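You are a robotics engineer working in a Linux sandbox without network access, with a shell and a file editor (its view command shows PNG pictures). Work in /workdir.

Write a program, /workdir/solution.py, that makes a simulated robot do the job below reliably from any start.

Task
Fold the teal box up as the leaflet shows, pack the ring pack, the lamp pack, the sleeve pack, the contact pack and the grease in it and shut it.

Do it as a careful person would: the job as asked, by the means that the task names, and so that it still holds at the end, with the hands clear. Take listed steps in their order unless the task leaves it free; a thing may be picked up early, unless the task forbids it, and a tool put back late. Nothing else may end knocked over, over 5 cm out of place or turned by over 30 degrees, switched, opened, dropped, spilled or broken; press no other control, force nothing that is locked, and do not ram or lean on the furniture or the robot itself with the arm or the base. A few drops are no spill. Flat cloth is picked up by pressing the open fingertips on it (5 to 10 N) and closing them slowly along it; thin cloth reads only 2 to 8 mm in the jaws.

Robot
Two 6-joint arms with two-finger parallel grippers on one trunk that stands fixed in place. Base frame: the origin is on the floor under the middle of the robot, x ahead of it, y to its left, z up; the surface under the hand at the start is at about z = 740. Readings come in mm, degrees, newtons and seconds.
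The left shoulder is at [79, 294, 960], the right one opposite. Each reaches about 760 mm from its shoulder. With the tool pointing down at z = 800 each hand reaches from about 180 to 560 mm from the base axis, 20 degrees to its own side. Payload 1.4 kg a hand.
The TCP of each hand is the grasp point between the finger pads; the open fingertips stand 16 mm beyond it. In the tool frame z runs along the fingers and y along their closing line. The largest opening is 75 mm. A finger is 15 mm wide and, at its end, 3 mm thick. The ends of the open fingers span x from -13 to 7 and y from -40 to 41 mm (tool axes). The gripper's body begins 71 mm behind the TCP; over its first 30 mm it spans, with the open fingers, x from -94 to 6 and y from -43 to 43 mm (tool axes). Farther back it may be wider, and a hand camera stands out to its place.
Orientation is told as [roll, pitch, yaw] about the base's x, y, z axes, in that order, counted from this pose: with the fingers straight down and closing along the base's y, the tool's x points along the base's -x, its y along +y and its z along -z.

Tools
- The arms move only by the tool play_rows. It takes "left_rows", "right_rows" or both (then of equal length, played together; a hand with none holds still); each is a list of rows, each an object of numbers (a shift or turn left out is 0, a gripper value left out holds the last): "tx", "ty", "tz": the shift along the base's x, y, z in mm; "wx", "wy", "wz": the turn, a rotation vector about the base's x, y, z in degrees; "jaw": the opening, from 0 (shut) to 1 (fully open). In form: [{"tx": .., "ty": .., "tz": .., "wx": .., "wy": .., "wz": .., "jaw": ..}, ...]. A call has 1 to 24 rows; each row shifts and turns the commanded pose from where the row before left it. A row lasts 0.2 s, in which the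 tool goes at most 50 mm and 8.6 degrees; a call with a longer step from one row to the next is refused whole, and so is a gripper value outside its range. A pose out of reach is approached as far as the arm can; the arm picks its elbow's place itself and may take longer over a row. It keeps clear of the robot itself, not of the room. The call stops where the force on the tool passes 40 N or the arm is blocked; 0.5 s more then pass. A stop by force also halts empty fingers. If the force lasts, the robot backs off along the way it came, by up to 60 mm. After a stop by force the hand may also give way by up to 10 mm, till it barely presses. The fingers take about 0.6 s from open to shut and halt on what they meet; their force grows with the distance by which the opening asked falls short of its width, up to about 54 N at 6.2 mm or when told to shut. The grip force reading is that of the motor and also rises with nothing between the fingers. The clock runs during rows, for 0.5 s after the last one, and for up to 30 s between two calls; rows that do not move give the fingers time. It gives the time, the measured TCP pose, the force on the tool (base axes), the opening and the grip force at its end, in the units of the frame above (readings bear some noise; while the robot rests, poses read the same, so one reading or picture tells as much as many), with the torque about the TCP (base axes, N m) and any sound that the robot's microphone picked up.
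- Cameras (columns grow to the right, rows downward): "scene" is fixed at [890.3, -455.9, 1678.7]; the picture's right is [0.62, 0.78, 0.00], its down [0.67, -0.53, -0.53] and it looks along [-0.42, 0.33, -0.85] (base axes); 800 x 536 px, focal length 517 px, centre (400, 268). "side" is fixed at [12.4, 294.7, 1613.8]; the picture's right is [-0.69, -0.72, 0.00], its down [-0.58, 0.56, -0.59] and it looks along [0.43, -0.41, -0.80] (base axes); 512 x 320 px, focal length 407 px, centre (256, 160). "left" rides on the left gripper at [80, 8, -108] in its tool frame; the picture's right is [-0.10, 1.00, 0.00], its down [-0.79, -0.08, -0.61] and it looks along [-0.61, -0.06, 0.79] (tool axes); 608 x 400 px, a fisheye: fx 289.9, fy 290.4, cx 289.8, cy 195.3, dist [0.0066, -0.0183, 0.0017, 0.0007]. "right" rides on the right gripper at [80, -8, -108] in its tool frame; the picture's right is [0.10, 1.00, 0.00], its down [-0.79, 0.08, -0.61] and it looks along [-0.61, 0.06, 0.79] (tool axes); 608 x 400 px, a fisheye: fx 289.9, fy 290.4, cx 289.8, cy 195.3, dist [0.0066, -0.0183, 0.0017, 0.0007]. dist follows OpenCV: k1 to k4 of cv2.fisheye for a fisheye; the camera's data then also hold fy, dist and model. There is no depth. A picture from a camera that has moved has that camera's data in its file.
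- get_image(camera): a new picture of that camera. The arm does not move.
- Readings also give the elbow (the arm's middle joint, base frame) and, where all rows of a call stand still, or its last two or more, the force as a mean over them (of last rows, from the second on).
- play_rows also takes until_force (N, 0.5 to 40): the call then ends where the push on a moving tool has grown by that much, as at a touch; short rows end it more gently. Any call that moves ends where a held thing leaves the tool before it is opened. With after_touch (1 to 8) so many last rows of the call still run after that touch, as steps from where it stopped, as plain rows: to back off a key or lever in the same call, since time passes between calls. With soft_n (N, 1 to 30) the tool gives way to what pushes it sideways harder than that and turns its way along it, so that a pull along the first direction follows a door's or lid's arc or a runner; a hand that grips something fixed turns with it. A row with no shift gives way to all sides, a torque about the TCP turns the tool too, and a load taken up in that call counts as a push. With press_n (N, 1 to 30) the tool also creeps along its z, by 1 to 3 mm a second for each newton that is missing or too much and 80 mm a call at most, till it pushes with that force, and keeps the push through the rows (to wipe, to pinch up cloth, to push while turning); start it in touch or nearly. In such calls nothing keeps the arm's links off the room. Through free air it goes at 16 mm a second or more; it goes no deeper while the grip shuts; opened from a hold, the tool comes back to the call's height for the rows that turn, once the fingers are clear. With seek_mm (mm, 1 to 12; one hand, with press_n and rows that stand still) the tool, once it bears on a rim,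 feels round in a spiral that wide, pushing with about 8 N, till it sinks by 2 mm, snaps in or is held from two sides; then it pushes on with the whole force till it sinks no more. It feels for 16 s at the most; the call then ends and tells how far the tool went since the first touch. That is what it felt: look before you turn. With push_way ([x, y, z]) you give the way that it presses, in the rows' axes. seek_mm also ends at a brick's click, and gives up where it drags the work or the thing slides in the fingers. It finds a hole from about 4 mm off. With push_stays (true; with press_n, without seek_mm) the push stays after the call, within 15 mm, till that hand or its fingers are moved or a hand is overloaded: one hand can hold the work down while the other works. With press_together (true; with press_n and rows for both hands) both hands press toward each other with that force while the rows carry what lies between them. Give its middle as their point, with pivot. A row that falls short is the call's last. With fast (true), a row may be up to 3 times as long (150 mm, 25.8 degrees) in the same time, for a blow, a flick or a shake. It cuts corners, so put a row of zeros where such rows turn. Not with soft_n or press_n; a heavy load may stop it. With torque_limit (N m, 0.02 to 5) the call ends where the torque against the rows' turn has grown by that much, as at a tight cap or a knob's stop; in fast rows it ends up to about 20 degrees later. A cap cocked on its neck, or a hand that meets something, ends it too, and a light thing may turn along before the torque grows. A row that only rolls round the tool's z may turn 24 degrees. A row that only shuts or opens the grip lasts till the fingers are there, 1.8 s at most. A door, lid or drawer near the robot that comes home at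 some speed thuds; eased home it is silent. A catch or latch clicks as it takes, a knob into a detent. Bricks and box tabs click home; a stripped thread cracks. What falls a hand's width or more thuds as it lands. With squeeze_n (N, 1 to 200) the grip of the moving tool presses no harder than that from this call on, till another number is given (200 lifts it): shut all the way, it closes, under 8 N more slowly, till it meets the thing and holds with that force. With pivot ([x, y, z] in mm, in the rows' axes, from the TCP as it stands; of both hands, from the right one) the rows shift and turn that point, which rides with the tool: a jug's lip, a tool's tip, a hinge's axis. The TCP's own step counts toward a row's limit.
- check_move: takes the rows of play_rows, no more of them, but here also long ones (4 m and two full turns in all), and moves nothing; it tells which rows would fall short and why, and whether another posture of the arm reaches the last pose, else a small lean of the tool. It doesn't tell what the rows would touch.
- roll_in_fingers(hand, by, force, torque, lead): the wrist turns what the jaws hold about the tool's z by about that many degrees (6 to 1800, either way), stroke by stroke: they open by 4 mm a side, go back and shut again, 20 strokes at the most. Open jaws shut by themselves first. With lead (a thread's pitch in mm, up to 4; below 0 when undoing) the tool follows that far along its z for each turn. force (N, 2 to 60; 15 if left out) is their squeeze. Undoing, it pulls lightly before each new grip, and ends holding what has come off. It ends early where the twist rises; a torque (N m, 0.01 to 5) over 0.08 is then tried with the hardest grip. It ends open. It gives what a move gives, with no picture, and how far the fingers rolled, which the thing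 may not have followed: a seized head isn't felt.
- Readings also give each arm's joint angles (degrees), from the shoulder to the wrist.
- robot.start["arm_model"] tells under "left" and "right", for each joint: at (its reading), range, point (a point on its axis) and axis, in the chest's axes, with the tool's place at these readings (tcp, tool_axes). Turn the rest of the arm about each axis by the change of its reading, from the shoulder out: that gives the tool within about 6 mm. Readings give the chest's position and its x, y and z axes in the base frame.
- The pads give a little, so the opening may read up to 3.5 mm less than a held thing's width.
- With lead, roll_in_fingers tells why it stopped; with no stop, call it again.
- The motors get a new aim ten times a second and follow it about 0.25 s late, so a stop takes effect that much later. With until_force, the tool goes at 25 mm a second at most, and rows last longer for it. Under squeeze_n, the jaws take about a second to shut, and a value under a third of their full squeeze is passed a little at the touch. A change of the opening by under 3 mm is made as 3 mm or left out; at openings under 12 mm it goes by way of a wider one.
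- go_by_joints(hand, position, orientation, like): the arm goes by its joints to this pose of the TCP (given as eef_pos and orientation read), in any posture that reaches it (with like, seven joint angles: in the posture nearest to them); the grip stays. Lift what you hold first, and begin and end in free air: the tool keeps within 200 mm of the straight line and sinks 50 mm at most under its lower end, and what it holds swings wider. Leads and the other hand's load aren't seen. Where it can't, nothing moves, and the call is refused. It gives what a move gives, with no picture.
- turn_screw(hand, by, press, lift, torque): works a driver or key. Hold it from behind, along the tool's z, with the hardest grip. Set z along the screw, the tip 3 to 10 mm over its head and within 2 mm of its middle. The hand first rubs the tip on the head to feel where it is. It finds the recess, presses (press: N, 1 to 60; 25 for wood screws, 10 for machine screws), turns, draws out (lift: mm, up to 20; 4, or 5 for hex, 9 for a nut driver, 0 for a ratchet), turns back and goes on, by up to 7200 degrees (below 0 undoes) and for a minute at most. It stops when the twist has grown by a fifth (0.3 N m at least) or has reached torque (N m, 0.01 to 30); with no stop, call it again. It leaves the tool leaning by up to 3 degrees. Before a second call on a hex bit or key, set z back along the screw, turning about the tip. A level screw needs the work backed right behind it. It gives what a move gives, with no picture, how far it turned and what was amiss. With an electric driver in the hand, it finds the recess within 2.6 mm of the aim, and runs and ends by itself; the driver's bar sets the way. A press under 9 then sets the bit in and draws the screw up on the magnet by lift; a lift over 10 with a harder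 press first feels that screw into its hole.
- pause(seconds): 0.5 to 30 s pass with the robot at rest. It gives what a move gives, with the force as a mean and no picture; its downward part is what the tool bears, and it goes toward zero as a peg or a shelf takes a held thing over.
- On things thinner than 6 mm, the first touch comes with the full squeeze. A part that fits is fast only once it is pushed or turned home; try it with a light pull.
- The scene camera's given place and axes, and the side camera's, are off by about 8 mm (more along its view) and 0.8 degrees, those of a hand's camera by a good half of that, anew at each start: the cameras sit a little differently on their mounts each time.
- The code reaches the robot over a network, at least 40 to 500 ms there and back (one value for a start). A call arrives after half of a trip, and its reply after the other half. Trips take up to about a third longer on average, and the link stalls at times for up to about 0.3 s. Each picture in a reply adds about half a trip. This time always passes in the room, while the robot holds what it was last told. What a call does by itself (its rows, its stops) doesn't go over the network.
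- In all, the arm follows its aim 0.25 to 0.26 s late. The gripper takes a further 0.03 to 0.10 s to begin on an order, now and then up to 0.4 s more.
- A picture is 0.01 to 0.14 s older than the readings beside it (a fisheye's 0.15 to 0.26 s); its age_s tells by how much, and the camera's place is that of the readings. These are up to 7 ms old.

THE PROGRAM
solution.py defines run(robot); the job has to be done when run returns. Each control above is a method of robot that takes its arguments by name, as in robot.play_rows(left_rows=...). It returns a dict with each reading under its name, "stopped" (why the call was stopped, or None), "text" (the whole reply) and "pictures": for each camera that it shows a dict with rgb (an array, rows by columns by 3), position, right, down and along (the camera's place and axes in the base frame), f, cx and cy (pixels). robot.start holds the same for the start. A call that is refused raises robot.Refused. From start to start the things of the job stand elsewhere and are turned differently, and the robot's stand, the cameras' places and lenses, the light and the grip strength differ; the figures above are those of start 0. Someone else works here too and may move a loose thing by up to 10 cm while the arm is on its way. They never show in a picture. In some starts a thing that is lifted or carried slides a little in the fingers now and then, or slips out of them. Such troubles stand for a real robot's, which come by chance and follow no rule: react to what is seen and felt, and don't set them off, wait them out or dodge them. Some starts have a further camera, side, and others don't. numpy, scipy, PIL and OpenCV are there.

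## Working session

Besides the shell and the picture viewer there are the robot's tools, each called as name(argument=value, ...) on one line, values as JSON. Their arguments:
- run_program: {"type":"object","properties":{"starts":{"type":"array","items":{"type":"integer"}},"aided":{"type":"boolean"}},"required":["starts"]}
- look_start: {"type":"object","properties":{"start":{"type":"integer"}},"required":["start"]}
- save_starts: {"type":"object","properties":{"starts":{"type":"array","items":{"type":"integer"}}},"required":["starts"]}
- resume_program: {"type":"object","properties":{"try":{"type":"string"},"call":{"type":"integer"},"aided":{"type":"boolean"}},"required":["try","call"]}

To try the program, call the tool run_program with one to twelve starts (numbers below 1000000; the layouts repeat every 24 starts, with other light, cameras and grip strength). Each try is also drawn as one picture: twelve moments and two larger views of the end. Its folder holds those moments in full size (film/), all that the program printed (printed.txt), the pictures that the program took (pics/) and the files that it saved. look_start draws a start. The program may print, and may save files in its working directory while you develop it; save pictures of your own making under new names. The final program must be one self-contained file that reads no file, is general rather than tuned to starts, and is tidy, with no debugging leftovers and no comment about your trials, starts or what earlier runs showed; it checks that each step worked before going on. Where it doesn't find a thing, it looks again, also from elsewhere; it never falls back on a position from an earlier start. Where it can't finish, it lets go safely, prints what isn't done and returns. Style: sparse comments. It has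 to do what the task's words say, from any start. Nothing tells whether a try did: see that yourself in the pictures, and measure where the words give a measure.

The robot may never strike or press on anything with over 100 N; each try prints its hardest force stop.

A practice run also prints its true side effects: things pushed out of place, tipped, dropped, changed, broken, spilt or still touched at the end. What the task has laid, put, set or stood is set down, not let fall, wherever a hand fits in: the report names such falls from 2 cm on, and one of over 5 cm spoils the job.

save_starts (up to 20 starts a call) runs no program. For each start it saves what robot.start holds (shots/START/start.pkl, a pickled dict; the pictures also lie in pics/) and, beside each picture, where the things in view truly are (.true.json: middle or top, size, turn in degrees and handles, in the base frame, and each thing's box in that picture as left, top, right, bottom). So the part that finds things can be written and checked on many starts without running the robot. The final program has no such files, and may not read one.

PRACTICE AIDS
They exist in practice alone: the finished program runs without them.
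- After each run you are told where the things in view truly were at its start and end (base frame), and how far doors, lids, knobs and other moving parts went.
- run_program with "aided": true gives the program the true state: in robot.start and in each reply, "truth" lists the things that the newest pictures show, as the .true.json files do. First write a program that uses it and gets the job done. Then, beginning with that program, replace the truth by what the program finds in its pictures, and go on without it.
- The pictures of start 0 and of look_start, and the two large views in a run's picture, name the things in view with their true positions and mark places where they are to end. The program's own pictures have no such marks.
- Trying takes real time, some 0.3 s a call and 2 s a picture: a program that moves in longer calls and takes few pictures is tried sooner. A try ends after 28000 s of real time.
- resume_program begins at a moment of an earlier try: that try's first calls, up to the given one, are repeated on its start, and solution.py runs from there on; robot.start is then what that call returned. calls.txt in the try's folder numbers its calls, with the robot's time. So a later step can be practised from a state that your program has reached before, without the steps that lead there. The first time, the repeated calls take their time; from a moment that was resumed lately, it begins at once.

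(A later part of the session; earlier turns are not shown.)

```bash
cd /workdir && ls && wc -l src/*.py && ls dev
```

```text
dev
geo.py
pics
runs
shots
solution.py
src
src_old_ctx9
start0
view
  268 src/a_core.py
   76 src/b_model.py
  275 src/c_vision.py
  126 src/d_hands.py
  272 src/e_goods.py
  381 src/f_fold.py
   80 src/g_job.py
 1478 total
__pycache__
aik.py
brief.py
build.py
cache
cal.pkl
cal.py
cal2.py
cal3.py
cal4.py
calib.py
clash.py
col.py
e1.py
e2.py
e3.py
e4.py
ed.py
ev.py
exp.py
flat.py
geom.py
kin.py
lay.py
m.py
mont.py
p_.py
pl.py
r1.py
reach.py
rect.npy
rect.py
rig.py
rig2.py
s1.py
s2.py
s3.py
s4.py
s5.py
s6.py
scan.py
stiff.py
stub.py
sum.sh
sw.py
t.py
t2.py
t3.py
t4.py
top.py
top2.py
util.py
v1.py
v2.py
v3.py
v4.py
```

```bash
cd /workdir && cat src/a_core.py src/b_model.py
```

```text
import contextlib
import itertools

import cv2
import numpy as np
from scipy import ndimage
from scipy.optimize import least_squares
from scipy.spatial import cKDTree
from scipy.spatial.transform import Rotation

TABLE = 740.0
X, Y, Z = np.eye(3)
HANDS = ("left", "right")


class Trouble(Exception):
    """A step did not work."""


# ---------------------------------------------------------------- geometry

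def vec(*a):
    return np.array(a, float)


def unit(v):
    return v / (np.linalg.norm(v) + 1e-12)


def turn(axis, deg):
    x, y, z = axis
    K = np.array([[0, -z, y], [z, 0, -x], [-y, x, 0]])
    a = np.radians(deg)
    return np.eye(3) + np.sin(a) * K + (1 - np.cos(a)) * K @ K


def rotvec(v):
    return turn(unit(v), np.linalg.norm(v))


def logrot(R):
    return Rotation.from_matrix(R).as_rotvec(degrees=True)


def heading(deg):
    return turn(Z, deg) @ X


def bearing(v):
    return np.degrees(np.arctan2(v[1], v[0]))


def wrap(deg):
    return (deg + 180) % 360 - 180


def tool(body, tilt=0, toward=0):
    """Fingers down, the gripper's body toward one bearing, the tips tilted toward another."""
    return turn(heading(toward - 90), tilt) @ turn(Z, body) @ np.diag([-1.0, 1, -1])


# ---------------------------------------------------------------- arms

TIP = vec(0, 0, 16)
STIFFNESS = vec(80, 80, 80, 10, 10, 10)   # N m / rad
BENDING = vec(0, .07, .08, .4, .45, 0)    # degrees / N m that the readings miss
MOST_GIVE = 100.0                         # mm; much more counts as a blocked arm
REST = vec(0, 0, 90, 0, 90, 0)
ALONG, WALL = heading(102), -672.0        # the arms keep to the left of this plane


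class Arm:
    """Kinematics of one arm. errors: joint offsets, shift, camera shift, camera turn."""

    def __init__(self, name):
        self.name = name
        self.sign = s = 1 if name == "right" else -1
        self.base = vec(60, -300 * s, 960)
        self.points = self.base + [[0, 0, 0], [20, 0, 0], [20, 0, 264], [265, 0, 324], [339, 0, 324], [339, 0, 324]]
        self.axes = np.array([Z * s, Y, Y, Y, -Z * s, X * s])
        self.errors = np.zeros(15)
        self.q = self.aim = None
        self.lag = np.zeros(6)

    def chain(self, q):
        R, t, P, A = np.eye(3), np.zeros(3), [], []
        for point, axis, angle in zip(self.points, self.axes, q - REST):
            P.append(R @ point + t)
            A.append(R @ axis)
            R = R @ turn(axis, angle)
            t = P[-1] - R @ point
        return R @ (self.base + [505.3, 0, 280]) + t, R @ turn(Y, 90), np.array(P), np.array(A)

    def fk(self, q):
        return self.chain(q)[:2]

    def ik(self, p, R):
        """Joint angles, and the room that is left to the nearest limit."""
        x, _, z = R.T
        wrist = p - 166.3 * z - 44 * x
        out = heading(bearing(wrist - self.base))
        pitch = np.arctan2(-z[2], z @ out)
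        up = out * np.sin(pitch) + Z * np.cos(pitch)
        J = wrist - self.base - 74 * (out * np.cos(pitch) - Z * np.sin(pitch)) - 20 * out
        span = np.linalg.norm(J)
        a, b, d = 264, 252.2, np.clip(span, 20, 515)
        q2 = 90 - np.degrees(np.arctan2(J[2], J @ out) + np.arccos((a * a + d * d - b * b) / (2 * a * d)))
        q3 = 193.76 - np.degrees(np.arccos((a * a + b * b - d * d) / (2 * a * b)))
        q4 = np.degrees(pitch) - q2 - q3 + 90
        side = self.sign * np.degrees(np.arcsin(z @ np.cross(Z, out)))
        q6 = self.sign * np.degrees(np.arctan2(x @ np.cross(up, z), -x @ up))
        room = min((510 - span) / 2, 88 - abs(q4), 75 - abs(side), 118 - abs(q6), 165 - q3,
                   (p[0] + R[0] @ [80, 0, -108] - 190) / 3, (p[0] + R[0] @ [-94, 0, -90] - 165) / 3,
                   (wrist[0] - 180) / 3, (J[0] + 20 * out[0] - 132) / 2,
                   (min((wrist + 110 * up) @ ALONG, wrist @ ALONG - 20) - WALL - 40) / 3)
        return vec(self.sign * bearing(out), q2, q3, q4, 90 - side, q6), room

    def sag(self, q):
        p, R, P, A = self.chain(q)
        loads = ((P[1:3].mean(0), 1.2, 1), (P[2:4].mean(0), 1.0, 2), (P[4], .5, 3), (p + R @ [-44, 0, -110], 1.0, 5))
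        torque = sum(np.cross(at - P, -9.81e-3 * kg * Z) * (np.arange(6) <= last)[:, None] for at, kg, last in loads)
        return BENDING * (torque * A).sum(1)

    def shift(self, errors):
        q = vec(0, 20, 90, 70, 90, 0)
        return errors[6:9] + self.fk(q)[0] - self.fk(q + np.r_[0, 0, 0, errors[3:6]])[0]

    def true_pose(self, q, errors=None):
        errors = self.errors if errors is None else errors
        p, R = self.fk(q + errors[:6] + self.sag(q))
        return p + self.shift(errors), R

    def command(self, point, R, at=TIP, force=None):
        """Joint aim that puts the tool's point `at` on `point` while it pushes with `force`."""
        q = self.ik(point - R @ at - self.shift(self.errors), R)[0] - self.errors[:6]
        q = q - self.sag(q) + self.lag
        if force is not None:
            p, R, P, A = self.chain(q)
            give = np.degrees(np.cross(A, p + R @ at - P) @ force / 1000 / STIFFNESS)
            q = q + give * min(1, MOST_GIVE / (np.linalg.norm(self.fk(q + give)[0] - p) + 1e-9))
        return q


class Way:
    """A waypoint: where the tool's point `at` goes, its axes, the opening in mm and the push."""

    def __init__(self, point=None, R=None, jaw=None, force=None, at=None):
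        self.point, self.R, self.jaw, self.force, self.at = point, R, jaw, force, at


class Motion:
    """Moves the hands along waypoints that are given in a frame on the table."""

    def __init__(self, robot):
        self.robot = robot
        self.arms = {h: Arm(h) for h in HANDS}
        self.origin, self.axes = vec(0, 0, TABLE), np.eye(3)
        self.read, self.clicks = {}, 0
        self.take(robot.start)
        self.want = {}
        for h in HANDS:
            self.resync(h)

    def take(self, reply):
        self.read.update(reply)
        for h, arm in self.arms.items():
            if h + "_eef_pos" in reply:
                R = Rotation.from_euler("xyz", reply[h + "_orientation"], degrees=True).as_matrix() @ tool(0)
                arm.q = arm.ik(vec(*reply[h + "_eef_pos"]), R)[0]
        return reply

    def call(self, name, **args):
        reply = getattr(self.robot, name)(**args)
        self.clicks += reply["text"].count("click")
        return self.take(reply)

    def resync(self, h):
        arm = self.arms[h]
        arm.aim = arm.fk(arm.q)
        self.relax(h)

    def relax(self, h):
        """The next waypoints count from where the hand is."""
        arm = self.arms[h]
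        p, R = arm.true_pose(arm.q)
        self.want[h], arm.lag = Way(p + R @ TIP, R, at=TIP), np.zeros(6)

    def restate(self, h):
        """A stop leaves the commanded pose a little unknown; this sets it outright."""
        p, R = self.arms[h].aim
        self.call("go_by_joints", hand=h, position=p.tolist(), like=list(self.read[h + "_joint angles"]),
                  orientation=Rotation.from_matrix(R @ tool(0).T).as_euler("xyz", degrees=True).tolist())

    def trim(self, h):
        """Makes up for what the joints trail by, as long as the hand goes on the same way."""
        arm = self.arms[h]
        arm.lag = np.clip(arm.ik(*arm.aim)[0] - arm.q, -2.5, 2.5)

    def world(self, p):
        return self.origin + self.axes @ p

    def local(self, p):
        return (p - self.origin) @ self.axes

    def tip(self, h, at=TIP):
        p, R = self.arms[h].true_pose(self.arms[h].q)
        return self.local(p + R @ at)

    def resolve(self, h, way):
        """Fills what the waypoint leaves out from the one before, and gives the joint aim."""
        last = self.want[h]
        at = last.at if way.at is None else way.at
        point = last.point + last.R @ (at - last.at) if way.point is None else self.world(way.point)
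        R = last.R if way.R is None else self.axes @ way.R
        force = None if way.force is None else self.axes @ way.force
        self.want[h] = Way(point, R, way.jaw, force, at)
        return self.arms[h].command(point, R, at, force)

    def go(self, step=45, **hands):
        """Straight lines, at most `step` mm a row."""
        paths = {}
        for h in HANDS:
            p, R = self.arms[h].aim
            for way in hands.pop(h, ()):
                p1, R1 = self.arms[h].fk(self.resolve(h, way))
                w = logrot(R1 @ R.T)
                n = int(max(np.linalg.norm(p1 - p) / step, np.linalg.norm(w) / 8)) + 1
                paths.setdefault(h, []).extend(
                    (p + (p1 - p) * k / n, rotvec(w * k / n) @ R, way.jaw) for k in range(1, n + 1))
                p, R = p1, R1
        self.play(paths, **hands)

    def fly(self, **hands):
        """Through free air, by the joints."""
        paths = {}
        for h, ways in hands.items():
            arm = self.arms[h]
            q, arm.lag = arm.ik(*arm.aim)[0], np.zeros(6)
            for way in ways:
                q1 = self.resolve(h, way)
                for n in range(1, 80):
                    poses = [arm.fk(q + (q1 - q) * k / n) for k in range(n + 1)]
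                    if all(np.linalg.norm(a[0] - b[0]) < 48 and np.trace(a[1] @ b[1].T) > 2.9785
                           for a, b in zip(poses, poses[1:])):
                        break
                paths.setdefault(h, []).extend((*pose, way.jaw) for pose in poses[1:])
                q = q1
        self.play(paths)

    def play(self, paths, **options):
        for first in range(0, max(map(len, paths.values())), 24):
            parts = {h: path[first:first + 24] for h, path in paths.items() if len(path) > first}
            args = {}
            for h, part in parts.items():
                arm, rows = self.arms[h], []
                for p, R, jaw in part:
                    step = np.r_[p - arm.aim[0], logrot(R @ arm.aim[1].T)]
                    rows.append(dict(zip(("tx", "ty", "tz", "wx", "wy", "wz"), np.round(step, 4).tolist())))
                    if jaw is not None:
                        rows[-1]["jaw"] = float(np.clip(jaw / 75, 0, 1))
                    arm.aim = p, R
                args[h + "_rows"] = rows + [{"tx": 0.0}] * (max(map(len, parts.values())) - len(rows))
            reply = self.call("play_rows", **args, **options)
            halted = [h for h in HANDS if reply["stopped"] or h + " hand out of reach" in reply["text"]]
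            for h in halted:
                self.resync(h)
            if halted:
                raise Trouble(reply["stopped"] or "a pose was out of reach")
# ---------------------------------------------------------------- the box and the goods
# Box frame: origin under the middle of the base, x to the near side, y to the lid.

def mirrored(half):
    return half + [(-x, y) for x, y in half[::-1]]


END = {1: "near", -1: "far"}
PANELS = {  # parent, a point of the crease, bearing away from the crease, outline
    "base": (None, (0, 0), 0, mirrored([(101.5, -86.8), (101.5, 86.4)])),
    "front": ("base", (0, -86.8), 270, mirrored([(102, -86.8), (102, -139.7)])),
    "rim": ("front", (0, -139.7), 270, mirrored([(98.5, -139.7), (98.5, -146.5)])),
    "inner": ("rim", (0, -146.5), 270,
              mirrored([(98.5, -146.5), (96, -198.5), (74, -198.5), (72, -201.5), (41, -201.5), (39, -198.5)])),
    "back": ("base", (0, 86.4), 90, mirrored([(102, 86.4), (102, 139.2)])),
    "lid": ("back", (0, 139.2), 90, mirrored([(97.1, 139.2), (97.1, 303)])),
    "flap": ("lid", (0, 303), 90, mirrored([(92, 303), (81, 350)])),
}
for s, end in END.items():
    PANELS[end + " side"] = ("base", (101.5 * s, 0), 90 - 90 * s,
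                             [(x * s, y) for x, y in ((101.5, -84), (155, -84), (155, 84), (101.5, 84))])
    PANELS[end + " wing"] = ("lid", (97.1 * s, 240), 90 - 90 * s, [
        (x * s, y) for x, y in ((97.1, 146), (110, 151), (122, 162), (133, 178), (143, 198), (143, 281), (97.1, 297))])
    for t, which in ((-1, " front ear"), (1, " back ear")):
        PANELS[end + which] = (end + " side", (124 * s, 83 * t), 90 * t, [
            (x * s, y * t) for x, y in ((105, 83), (105, 143.5), (143, 143.5), (153.5, 123), (153.5, 83))])
NAMES = list(PANELS)
CARD = 3.0

GOODS = {  # length, width, height, hue, place in the box
    "ring pack": (66, 48, 20, 214, (-48, 42)),
    "grease": (49, 49, 21, 139, (46, 44)),
    "sleeve pack": (60, 36, 20, 3, (-56, -29)),
    "contact pack": (64, 32, 18, 268, (57, -28)),
    "lamp pack": (66, 40, 22, 47, (1, -28)),
}


def crease(name):
    _, point, out, _ = PANELS[name]
    return vec(*point, CARD / 2), out


class Blank:
    """Points round the edge of each panel, and where they go as the creases turn."""

    def __init__(self):
        self.parent = [NAMES.index(PANELS[n][0] or n) for n in NAMES]
        self.pivot = np.array([crease(n)[0] for n in NAMES])
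        self.axis = np.array([heading(crease(n)[1] - 90) for n in NAMES])
        self.carries = np.eye(len(NAMES), dtype=bool)
        rings = []
        for k, name in enumerate(NAMES):
            self.carries[k] |= self.carries[self.parent[k]]
            corners = np.array([(x, y, CARD / 2) for x, y in PANELS[name][3]])
            rings.append(np.concatenate([np.linspace(a, b, int(np.linalg.norm(b - a) / 7) + 1, endpoint=False)
                                         for a, b in zip(corners, np.roll(corners, -1, 0))]))
        self.points = np.concatenate(rings)
        self.panel = np.repeat(np.arange(len(rings)), [len(r) for r in rings])
        self.rings = [np.flatnonzero(self.panel == k) for k in range(len(rings))]
        self.after = np.concatenate([np.roll(r, -1) for r in self.rings])
        self.before = np.concatenate([np.roll(r, 1) for r in self.rings])

    def fold(self, origin, axes, angles):
        """The points, and each panel's axes and pivot. angles[0] belongs to the base and is idle."""
        R, t = [axes], [origin]
        for k in range(1, len(NAMES)):
            j = self.parent[k]
            R.append(R[j] @ turn(self.axis[k], angles[k]))
            t.append(t[j] + (R[j] - R[k]) @ self.pivot[k])
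        R, t = np.array(R), np.array(t)
        return (np.einsum("nij,nj->ni", R[self.panel], self.points) + t[self.panel], R,
                np.einsum("nij,nj->ni", R, self.pivot) + t)


BLANK = Blank()
```

```bash
cd /workdir && cat src/c_vision.py src/d_hands.py
```

```text
# ---------------------------------------------------------------- pictures

def sample(image, uv):
    return ndimage.map_coordinates(image, [uv[..., 1], uv[..., 0]], order=1, mode="nearest")


class View:
    """A picture, sorted into card and background. A camera's pose is (place, axes as columns)."""

    def __init__(self, picture, hand=None, arm=None):
        self.picture, self.hand = picture, hand
        self.pose = vec(*picture["position"]), np.array([picture[k] for k in ("right", "down", "along")], float).T
        if hand:
            self.q = arm.q
            p, R = arm.fk(arm.q)
            self.mount = (self.pose[0] - p) @ R, R.T @ self.pose[1]
        self.rgb = cv2.GaussianBlur(picture["rgb"].astype(np.float32), (0, 0), .8)
        self.hue, self.sat, self.val = cv2.split(cv2.cvtColor(self.rgb, cv2.COLOR_RGB2HSV))
        beige = (self.hue > 15) & (self.hue < 80) & (self.sat > .04) & (self.sat < .5)
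        bright = self.val[beige & (self.val > 90)]
        self.light = np.median(bright) if bright.size else 150
        self.ground = beige & (self.val > .38 * self.light)
        self.teal = (abs(self.hue - 180) < 19) & (self.sat > .33) & (self.val > .1 * self.light)
        self.vote = (self.teal * 1.0 - self.ground)[::2, ::2].astype(np.float32)

    def project(self, P, pose):
        c, k = (P - pose[0]) @ pose[1], self.picture
        if k.get("model") == "fisheye":
            r = np.hypot(c[..., 0], c[..., 1]) + 1e-9
            angle = np.arctan2(r, c[..., 2])
            scale = angle * np.polyval([*k["dist"][::-1], 1], np.minimum(angle, 1.4) ** 2) / r
        else:
            scale = 1 / np.maximum(c[..., 2], 20)
        return c[..., :2] * scale[..., None] * (k["f"], k.get("fy", k["f"])) + (k["cx"], k["cy"])

    def onto(self, uv, pose, z):
        """Where the pixel's ray meets a level plane."""
        k = self.picture
        xy = (uv - (k["cx"], k["cy"])) / (k["f"], k.get("fy", k["f"]))
        r = np.hypot(*xy) + 1e-9
        ray = pose[1] @ np.r_[xy, r / np.tan(r) if k.get("model") == "fisheye" else 1]
        return pose[0] + ray * (z - pose[0][2]) / min(ray[2], -.02)

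    def inside(self, uv, margin=2):
        return ((uv > margin) & (uv < np.array(self.val.shape[::-1]) - 1 - margin)).all(-1)

    def edges(self):
        """Points where card borders on background, with the outward normals."""
        mask = self.teal.astype(np.uint8)
        loops = [c[:, 0] for c in cv2.findContours(mask, cv2.RETR_LIST, cv2.CHAIN_APPROX_NONE)[0] if len(c) > 40]
        uv = np.concatenate(loops + [np.zeros((1, 2))]).astype(float)
        gy, gx = np.gradient(cv2.GaussianBlur(mask.astype(np.float32), (0, 0), 1.5))
        normal = -np.stack([sample(gx, uv), sample(gy, uv)], 1)
        normal /= np.linalg.norm(normal, axis=1)[:, None] + 1e-9
        steps = np.arange(-3.5, 3.6, .5)
        red = sample(self.rgb[..., 0], uv[:, None] + normal[:, None] * steps[:, None])
        rise = np.clip((red - red[:, :1]) / np.maximum(red[:, -1:] - red[:, :1], 1), 0, 1)
        good = (red[:, -1] > red[:, 0] + 15) & (sample(self.ground * 1.0, uv + 4 * normal) > .5) & self.inside(uv, 4)
        offset = 3.5 - (rise[:, 1:] + rise[:, :-1]).sum(1) / 4
        return (uv + normal * offset[:, None])[good], normal[good]

    def cover(self, uv, shrink=1):
        mask = np.zeros(self.teal[::shrink, ::shrink].shape, np.uint8)
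        corners = np.round(uv * 4 / shrink).astype(np.int32)
        for ring in BLANK.rings:
            cv2.fillPoly(mask, [corners[ring]], 1, shift=2)
        return mask

    def overlap(self, P, pose):
        return float(self.vote.ravel() @ self.cover(self.project(P, pose), 2).ravel())

    def outline(self, P, R, pose):
        """The blank's silhouette: indices of its points, their places on the card's face and outward normals."""
        uv = self.project(P, pose)
        along = uv[BLANK.after] - uv[BLANK.before]
        normal = along[:, ::-1] * (1, -1) / (np.linalg.norm(along, axis=1)[:, None] + 1e-9)
        mask = self.cover(uv)
        ahead, behind = (sample(mask, uv + normal * d) > 0 for d in (2.5, -2.5))
        index = np.flatnonzero((ahead != behind) & self.inside(uv, 5))
        normal = normal[index] * np.where(ahead[index], -1, 1)[:, None]
        half = R[BLANK.panel[index], :, 2] * CARD / 2
        outward = np.sign(((self.project(P[index] + half, pose) - uv[index]) * normal).sum(1))
        return index, P[index] + half * outward[:, None], normal

    def spot(self, name, pose, z):
        """Places (misfit, x, y, yaw) where one of the goods may lie at height z."""
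        length, width, height, hue, _ = GOODS[name]
        off = abs(wrap(self.hue - hue))
        mask = (off < 17) & (self.sat > (.58 if name == "lamp pack" else .36)) & (self.val > .16 * self.light)
        mask = cv2.medianBlur(mask.astype(np.uint8), 3)
        count, labels, stats, _ = cv2.connectedComponentsWithStats(cv2.dilate(mask, np.ones((7, 7), np.uint8)))
        ways = np.array([heading(a)[:2] for a in range(0, 360, 15)])
        if length == width:
            body = np.array([heading(a) * width / 2 + Z * h for a in range(0, 360, 15) for h in (height - 6, height)])
        else:
            body = np.array([(x * length, y * width, h) for x in (-.5, .5) for y in (-.5, .5) for h in (1, height)])
        found = []
        for k in np.argsort(-stats[1:, 4])[:4] + 1:
            uv = np.argwhere((labels == k) & (mask > 0))[:, ::-1]
            middle = self.onto(uv.mean(0), pose, z + height * .8)
            scale = np.linalg.norm(middle - pose[0]) / self.picture["f"]
            if not .12 < len(uv) * scale ** 2 / (length * width) < 2:
                continue
            reach = (uv @ ways.T).max(0) + 1

            def misfit(x):
                P = body @ turn(Z, x[2]).T + (x[0], x[1], z)
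                return ((self.project(P, pose) @ ways.T).max(0) - reach) * scale

            fits = [least_squares(misfit, (*middle[:2], yaw), loss="soft_l1", max_nfev=12)
                    for yaw in ((0,) if length == width else (0, 60, 120))]
            best = min(fits, key=lambda f: f.cost)
            found.append((float(np.sqrt(np.mean(best.fun ** 2))), *best.x))
        return sorted(found)


# ---------------------------------------------------------------- keeping track

ARM_DOUBT = [.4, .7, .7, 4, 1.3, 2.8, 3, 3, 3, 4, 3, 4, .4, .4, .4]
FINGERTIPS = np.array([(6, -39.3, 13), (6, 39.3, 13)])
SLOT = {"left": slice(0, 15), "right": slice(15, 30)}
BOX, SHAKE, LIFT, BENDS = slice(30, 33), slice(33, 39), slice(39, 42), slice(42, None)


class Eyes(Motion):
    """Fits the blank's outline to each picture. One Kalman filter holds both arms' errors and the box's place."""

    def __init__(self, robot):
        super().__init__(robot)
        self.state = np.zeros(33)
        self.cov = np.diag(np.square(ARM_DOUBT * 2 + [300, 300, 90]))
        self.angles = dict.fromkeys(NAMES, 0.0)
        self.doubt = dict.fromkeys(NAMES, .7)

    def view(self, h):
        return View(self.call("get_image", camera=h)["pictures"][h], h, self.arms[h])

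    def camera(self, view, state=None):
        state = self.state if state is None else state
        if not view.hand:
            return view.pose
        errors = state[SLOT[view.hand]]
        p, R = self.arms[view.hand].true_pose(view.q, errors)
        return p + R @ (view.mount[0] + errors[9:12]), R @ rotvec(errors[12:]) @ view.mount[1]

    def put(self, x, y, yaw):
        self.state[BOX] = x, y, yaw
        self.origin, self.axes = vec(x, y, TABLE), turn(Z, yaw)

    def believe(self, state, cov):
        self.state, self.cov = state, cov
        self.put(*state[BOX])
        for h, arm in self.arms.items():
            arm.errors = state[SLOT[h]].copy()

    def unsure(self, mm):
        self.cov[BOX, BOX] += np.diag([mm, mm, mm / 2.5]) ** 2

    def expect(self, name, angle, doubt):
        self.angles[name], self.doubt[name] = angle, doubt

    @staticmethod
    def folded(x):
        z, roll, pitch = x[LIFT]
        return BLANK.fold(vec(x[30], x[31], TABLE + z), turn(Z, x[32]) @ rotvec(vec(roll, pitch, 0)), x[BENDS])

    def search(self, view, x, spread):
        """Moves and folds the blank, one number at a time, till it covers what is teal."""
        pose, x, start = self.camera(view, x), x.copy(), x.copy()
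        free = [k for k in range(30, len(x)) if (k < 33 and spread[k] > 1) or (k >= 42 and spread[k] > 9)]

        def score(x):
            return view.overlap(self.folded(x)[0], pose) - 6 * np.sum(((x - start)[free] / spread[free]) ** 2)

        best = score(x)
        for share in (1, .5, .25):
            for _ in range(8):
                before = best
                for k in free:
                    for step in np.array((1, -1) if k < 33 else (1, -1, 2, -2)) * share * min(spread[k], 12 if k == 32 else 40):
                        trial = x.copy()
                        trial[k] += step
                        if (value := score(trial)) > best:
                            best, x = value, trial
                if best == before:
                    break
        return x, best

    def fit(self, view, rough=False):
        """Takes in one picture. False, and nothing is changed, if the outline doesn't fit."""
        shake = [.8] * 3 + [.2] * 3 if view.hand else [9] * 3 + [.9] * 3
        lift = [.3, .1, .1] if max(self.angles.values()) < 40 else [1.5, .8, .8]
        prior = np.r_[self.state, np.zeros(9), [self.angles[n] for n in NAMES]]
        spread = np.r_[np.sqrt(np.diag(self.cov)), shake, lift, [self.doubt[n] for n in NAMES]]
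        weight = np.diag(spread ** -2.0)
        weight[:33, :33] = np.linalg.inv(self.cov)
        x = self.search(view, prior, spread)[0]
        uv, normal = view.edges()
        if len(uv) < 60:
            return False
        tree = cKDTree(np.c_[uv, normal * 12])
        twist = np.zeros((6, len(x)))
        twist[:, SHAKE] = np.eye(6)
        for turn_no, scale in enumerate((30, 20, 14, 10) * bool(rough) + (8, 6, 5, 4, 3, 2, 2, 1.5, 1.5, 1.2)):
            place, axes = self.camera(view, x)
            if view.hand and turn_no % 5 == 0:
                for k in range(len(x))[SLOT[view.hand]]:
                    p, R = self.camera(view, x + .2 * (np.arange(len(x)) == k))
                    twist[:, k] = np.r_[p - place, logrot(R @ axes.T)] / .2
            pose = place + x[SHAKE][:3], rotvec(x[SHAKE][3:]) @ axes
            P, R, pivots = self.folded(x)
            index, P, n = view.outline(P, R, pose)
            at = view.project(P, pose)
            apart, nearest = tree.query(np.c_[at, n * 12])
            miss = ((at - uv[nearest]) * n).sum(1)
            trust = (apart < 3 * scale + 4) / (1 + (miss / scale) ** 2) ** 2
            g = np.stack([((view.project(P + e * .1, pose) - at) * n).sum(1) / .1 for e in (X, Y, Z)], 1)
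            lever = np.radians(np.cross(P - vec(x[30], x[31], TABLE), g))
            J = -np.c_[g, np.radians(np.cross(P - pose[0], g))] @ twist
            J[:, BOX], J[:, LIFT] = np.c_[g[:, :2], lever[:, 2]], np.c_[g[:, 2], (lever @ R[0])[:, :2]]
            hinge = np.einsum("kij,kj->ki", R, BLANK.axis)
            J[:, BENDS] = np.radians(np.cross(P, g) @ hinge.T - g @ np.cross(hinge, pivots).T) * BLANK.carries[BLANK.panel[index]]
            J[:, BENDS.start] = 0
            w = trust / max(.7, scale / 3) ** 2 / max(1, trust.sum() / 50)
            H = weight + J.T @ (J * w[:, None])
            x = x - np.linalg.solve(H, J.T @ (w * miss) + weight @ (x - prior))
        outside, inside = (sample(view.vote, (at + n * d) / 2) for d in (5, -5))
        matched = (apart < 7) & (abs(miss) < 2.5)
        against = ~matched & ((outside > .5) | (inside < -.5))
        self.quality = matched.sum(), against.sum()
        if matched.sum() < 25 or against.sum() > .6 * matched.sum():
            return False
        cov = np.linalg.inv(H)
        self.believe(x[:33], cov[:33, :33])
        for name, angle, variance in zip(NAMES, x[BENDS], np.diag(cov)[BENDS]):
            self.expect(name, angle, min(self.doubt[name], 3 * np.sqrt(variance) + 2))
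        return True

    def sight_fingertips(self, views):
        """The open fingertips in a hand's own pictures tell how its camera sits."""
        view, seen = views[0], []
        brightest = np.max([v.val / v.light for v in views], 0)
        for uv in view.project(FINGERTIPS, view.mount):
            window = uv + np.stack(np.meshgrid(np.arange(-24, 24, .25), np.arange(-24, 30, .25)), -1)
            labels = ndimage.label(sample(brightest, window) < .3)[0]
            dark = window[labels == np.bincount(labels[-1], minlength=2)[1:].argmax() + 1]
            if not len(dark):
                return
            seen.append(dark[dark[:, 1] < dark[:, 1].min() + 3].mean(0))

        def misfit(state):
            errors = state[SLOT[view.hand]]
            return (view.project(FINGERTIPS, (view.mount[0] + errors[9:12], rotvec(errors[12:]) @ view.mount[1])) - seen).ravel()

        miss = misfit(self.state)
        J = np.transpose([misfit(self.state + step * .1) - miss for step in np.eye(33)]) / .1
        weight = np.linalg.inv(J @ self.cov @ J.T + .5 * np.eye(4))
        if miss @ weight @ miss < 30:
            gain = self.cov @ J.T @ weight
            self.believe(self.state - gain @ miss, self.cov - gain @ J @ self.cov)

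    def discover(self, view):
        """Looks for the flat blank anywhere in the picture."""
        count, _, stats, middles = cv2.connectedComponentsWithStats(view.teal.astype(np.uint8))
        if count < 2:
            return False
        middle = view.onto(middles[1 + np.argmax(stats[1:, 4])], self.camera(view), TABLE)
        x, spread = np.r_[self.state, np.zeros(9 + len(NAMES))], np.zeros(42 + len(NAMES))
        spread[BOX] = 40
        tries = []
        for yaw in range(0, 360, 30):
            x[BOX] = *(middle - 70 * heading(yaw + 90))[:2], yaw
            tries.append(self.search(view, x, spread))
        self.put(*max(tries, key=lambda t: t[1])[0][BOX])
        return self.fit(view, rough=True)
# ---------------------------------------------------------------- small moves

HULL = np.array([(x, y, -71) for x in (-94, 6) for y in (-43, 43)] + [(102, y, z) for y in (-26, 26) for z in (-90, -130)])


def finger(side, jaw):
    return TIP + Y * side * jaw / 2


def astride(out, body, roll, pitch):
    """Jaws closing along bearing `out`; roll lifts the outer finger, pitch leans along the crease."""
    return turn(heading(out - 90), roll) @ tool(out + body, pitch, out + 90)


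def landing(p):
    return [Way(p + Z * 14), Way(p + Z * 7), Way(p + Z), Way(p - Z * 4)]


def backed(way, mm, jaw):
    return Way(way.point - way.R[:, 2] * mm, way.R, jaw, at=way.at)


class Hands(Eyes):
    def __init__(self, robot):
        super().__init__(robot)
        self.holding = {}

    def radial(self, h, p):
        d = (self.world(p) - self.arms[h].base) @ self.axes
        return bearing(d), np.hypot(d[0], d[1])

    def lean(self, h, p):
        a, r = self.radial(h, p)
        return tool(a, np.clip((r - 350) / 6.5, -8, 42), a)

    def ease(self, h, *ways):
        """Room of the waypoints to the joints' limits and to the table; more than 9 is no better."""
        arm, room = self.arms[h], 9
        for way in ways:
            R, p = self.axes @ way.R, self.world(way.point)
            aim = arm.fk(arm.command(p, R, way.at, None if way.force is None else self.axes @ way.force))
            tcp = p - R @ way.at
            room = min(room, arm.ik(*aim)[1], arm.ik(tcp, R)[1] - 3, (HULL @ R[2]).min() + tcp[2] - TABLE - 12)
        return room

    def easiest(self, h, ways, cost, *choices):
        """Of all combinations of the choices, the one whose waypoints are reached best for its cost."""
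        best = -np.inf, None
        for option in sorted(itertools.product(*choices), key=lambda o: cost(*o)):
            if 9 - cost(*option) > best[0]:
                best = max(best, (self.ease(h, *ways(*option)) - cost(*option), option), key=lambda b: b[0])
        return best[1]

    def placed(self, p, R, jaw=None):
        """A waypoint given in the robot's frame."""
        return Way(self.local(p), self.axes.T @ R, jaw, at=TIP)

    def offset(self, x, y, yaw):
        return self.local(vec(x, y, TABLE)), wrap(yaw - self.state[BOX][2])

    def opening(self, h):
        return self.read[h + "_opening"]

    def shut_jaws(self, h, force=200):
        self.go(**{h: [Way(jaw=0)] * 4}, squeeze_n=force)
        self.arms[h].lag = np.zeros(6)
        return self.opening(h)

    def pinch(self, h, what):
        if self.shut_jaws(h) < 1.2:
            raise Trouble("missed the " + what)

    def hold(self, h, p, press, R=None):
        """Presses the box to the table with the shut fingertips."""
        if self.holding.get(h) != tuple(p):
            self.rise(h)
            self.fly(**{h: [Way(p + Z * 95, self.lean(h, p) if R is None else R, 0, at=TIP)]})
            self.go(**{h: landing(p) + [Way(p, force=-Z * press)]}, step=20)
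            self.holding[h] = tuple(p)

    def rise(self, *hands):
        ways = {h: [Way(), Way(self.tip(h) * [1, 1, 0] + Z * 110, at=TIP)] for h in hands if self.tip(h)[2] < 80}
        for h in hands:
            self.holding.pop(h, None)
        if ways:
            self.go(**ways, step=35)

    def park(self, *hands):
        self.rise(*hands)
        self.fly(**{h: [self.placed(vec(330, -300 * self.arms[h].sign, 930), tool(20 * self.arms[h].sign))] for h in hands})

    def urge(self, h, way, u, extra=0, within=2.5, most=35):
        """Aims beyond the waypoint, along u, till the soft arm has got there."""
        for _ in range(4):
            self.go(**{h: [Way(way.point + u * extra, way.R, way.jaw, way.force, way.at)]}, step=10)
            short = (way.point - self.tip(h, self.want[h].at)) @ u
            if short < within or extra == most:
                break
            extra = min(extra + short * 1.1, most)
        return extra

    def above(self, h, p):
        """Waypoints to a pose from which the hand's camera looks down on p."""
        a = self.radial(h, p)[0]

        def ways(tilt, near):
            return [Way(p + heading(a) * (near - 21 - 3.6 * tilt) + Z * 175, tool(a, tilt, a), at=TIP)]

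        return ways(*self.easiest(h, ways, lambda tilt, near: abs(tilt - 14) / 8 + abs(near) / 15,
                                  (-6, 4, 14, 24, 34), (-40, 0, 40, 80))) + [Way()] * 2

    def look(self, h, x=0, y=0, moved=3):
        """Finds the box anew from above one of its points; if that fails, from round about."""
        self.unsure(moved)
        self.rise(h)
        for attempt, (dx, dy) in enumerate(((0, 0), (-40, 30), (40, 60))):
            self.fly(**{h: self.above(h, vec(x + dx, y - dy * self.arms[h].sign, 0))})
            if self.fit(self.view(h), rough=moved > 15 or attempt > 0):
                return
            self.unsure(30)
        raise Trouble("lost sight of the box")

    def measure(self, h, name, guess, doubt, x, y, moved=3):
        self.expect(name, guess, doubt)
        self.look(h, x, y, moved)
        return self.angles[name]
```

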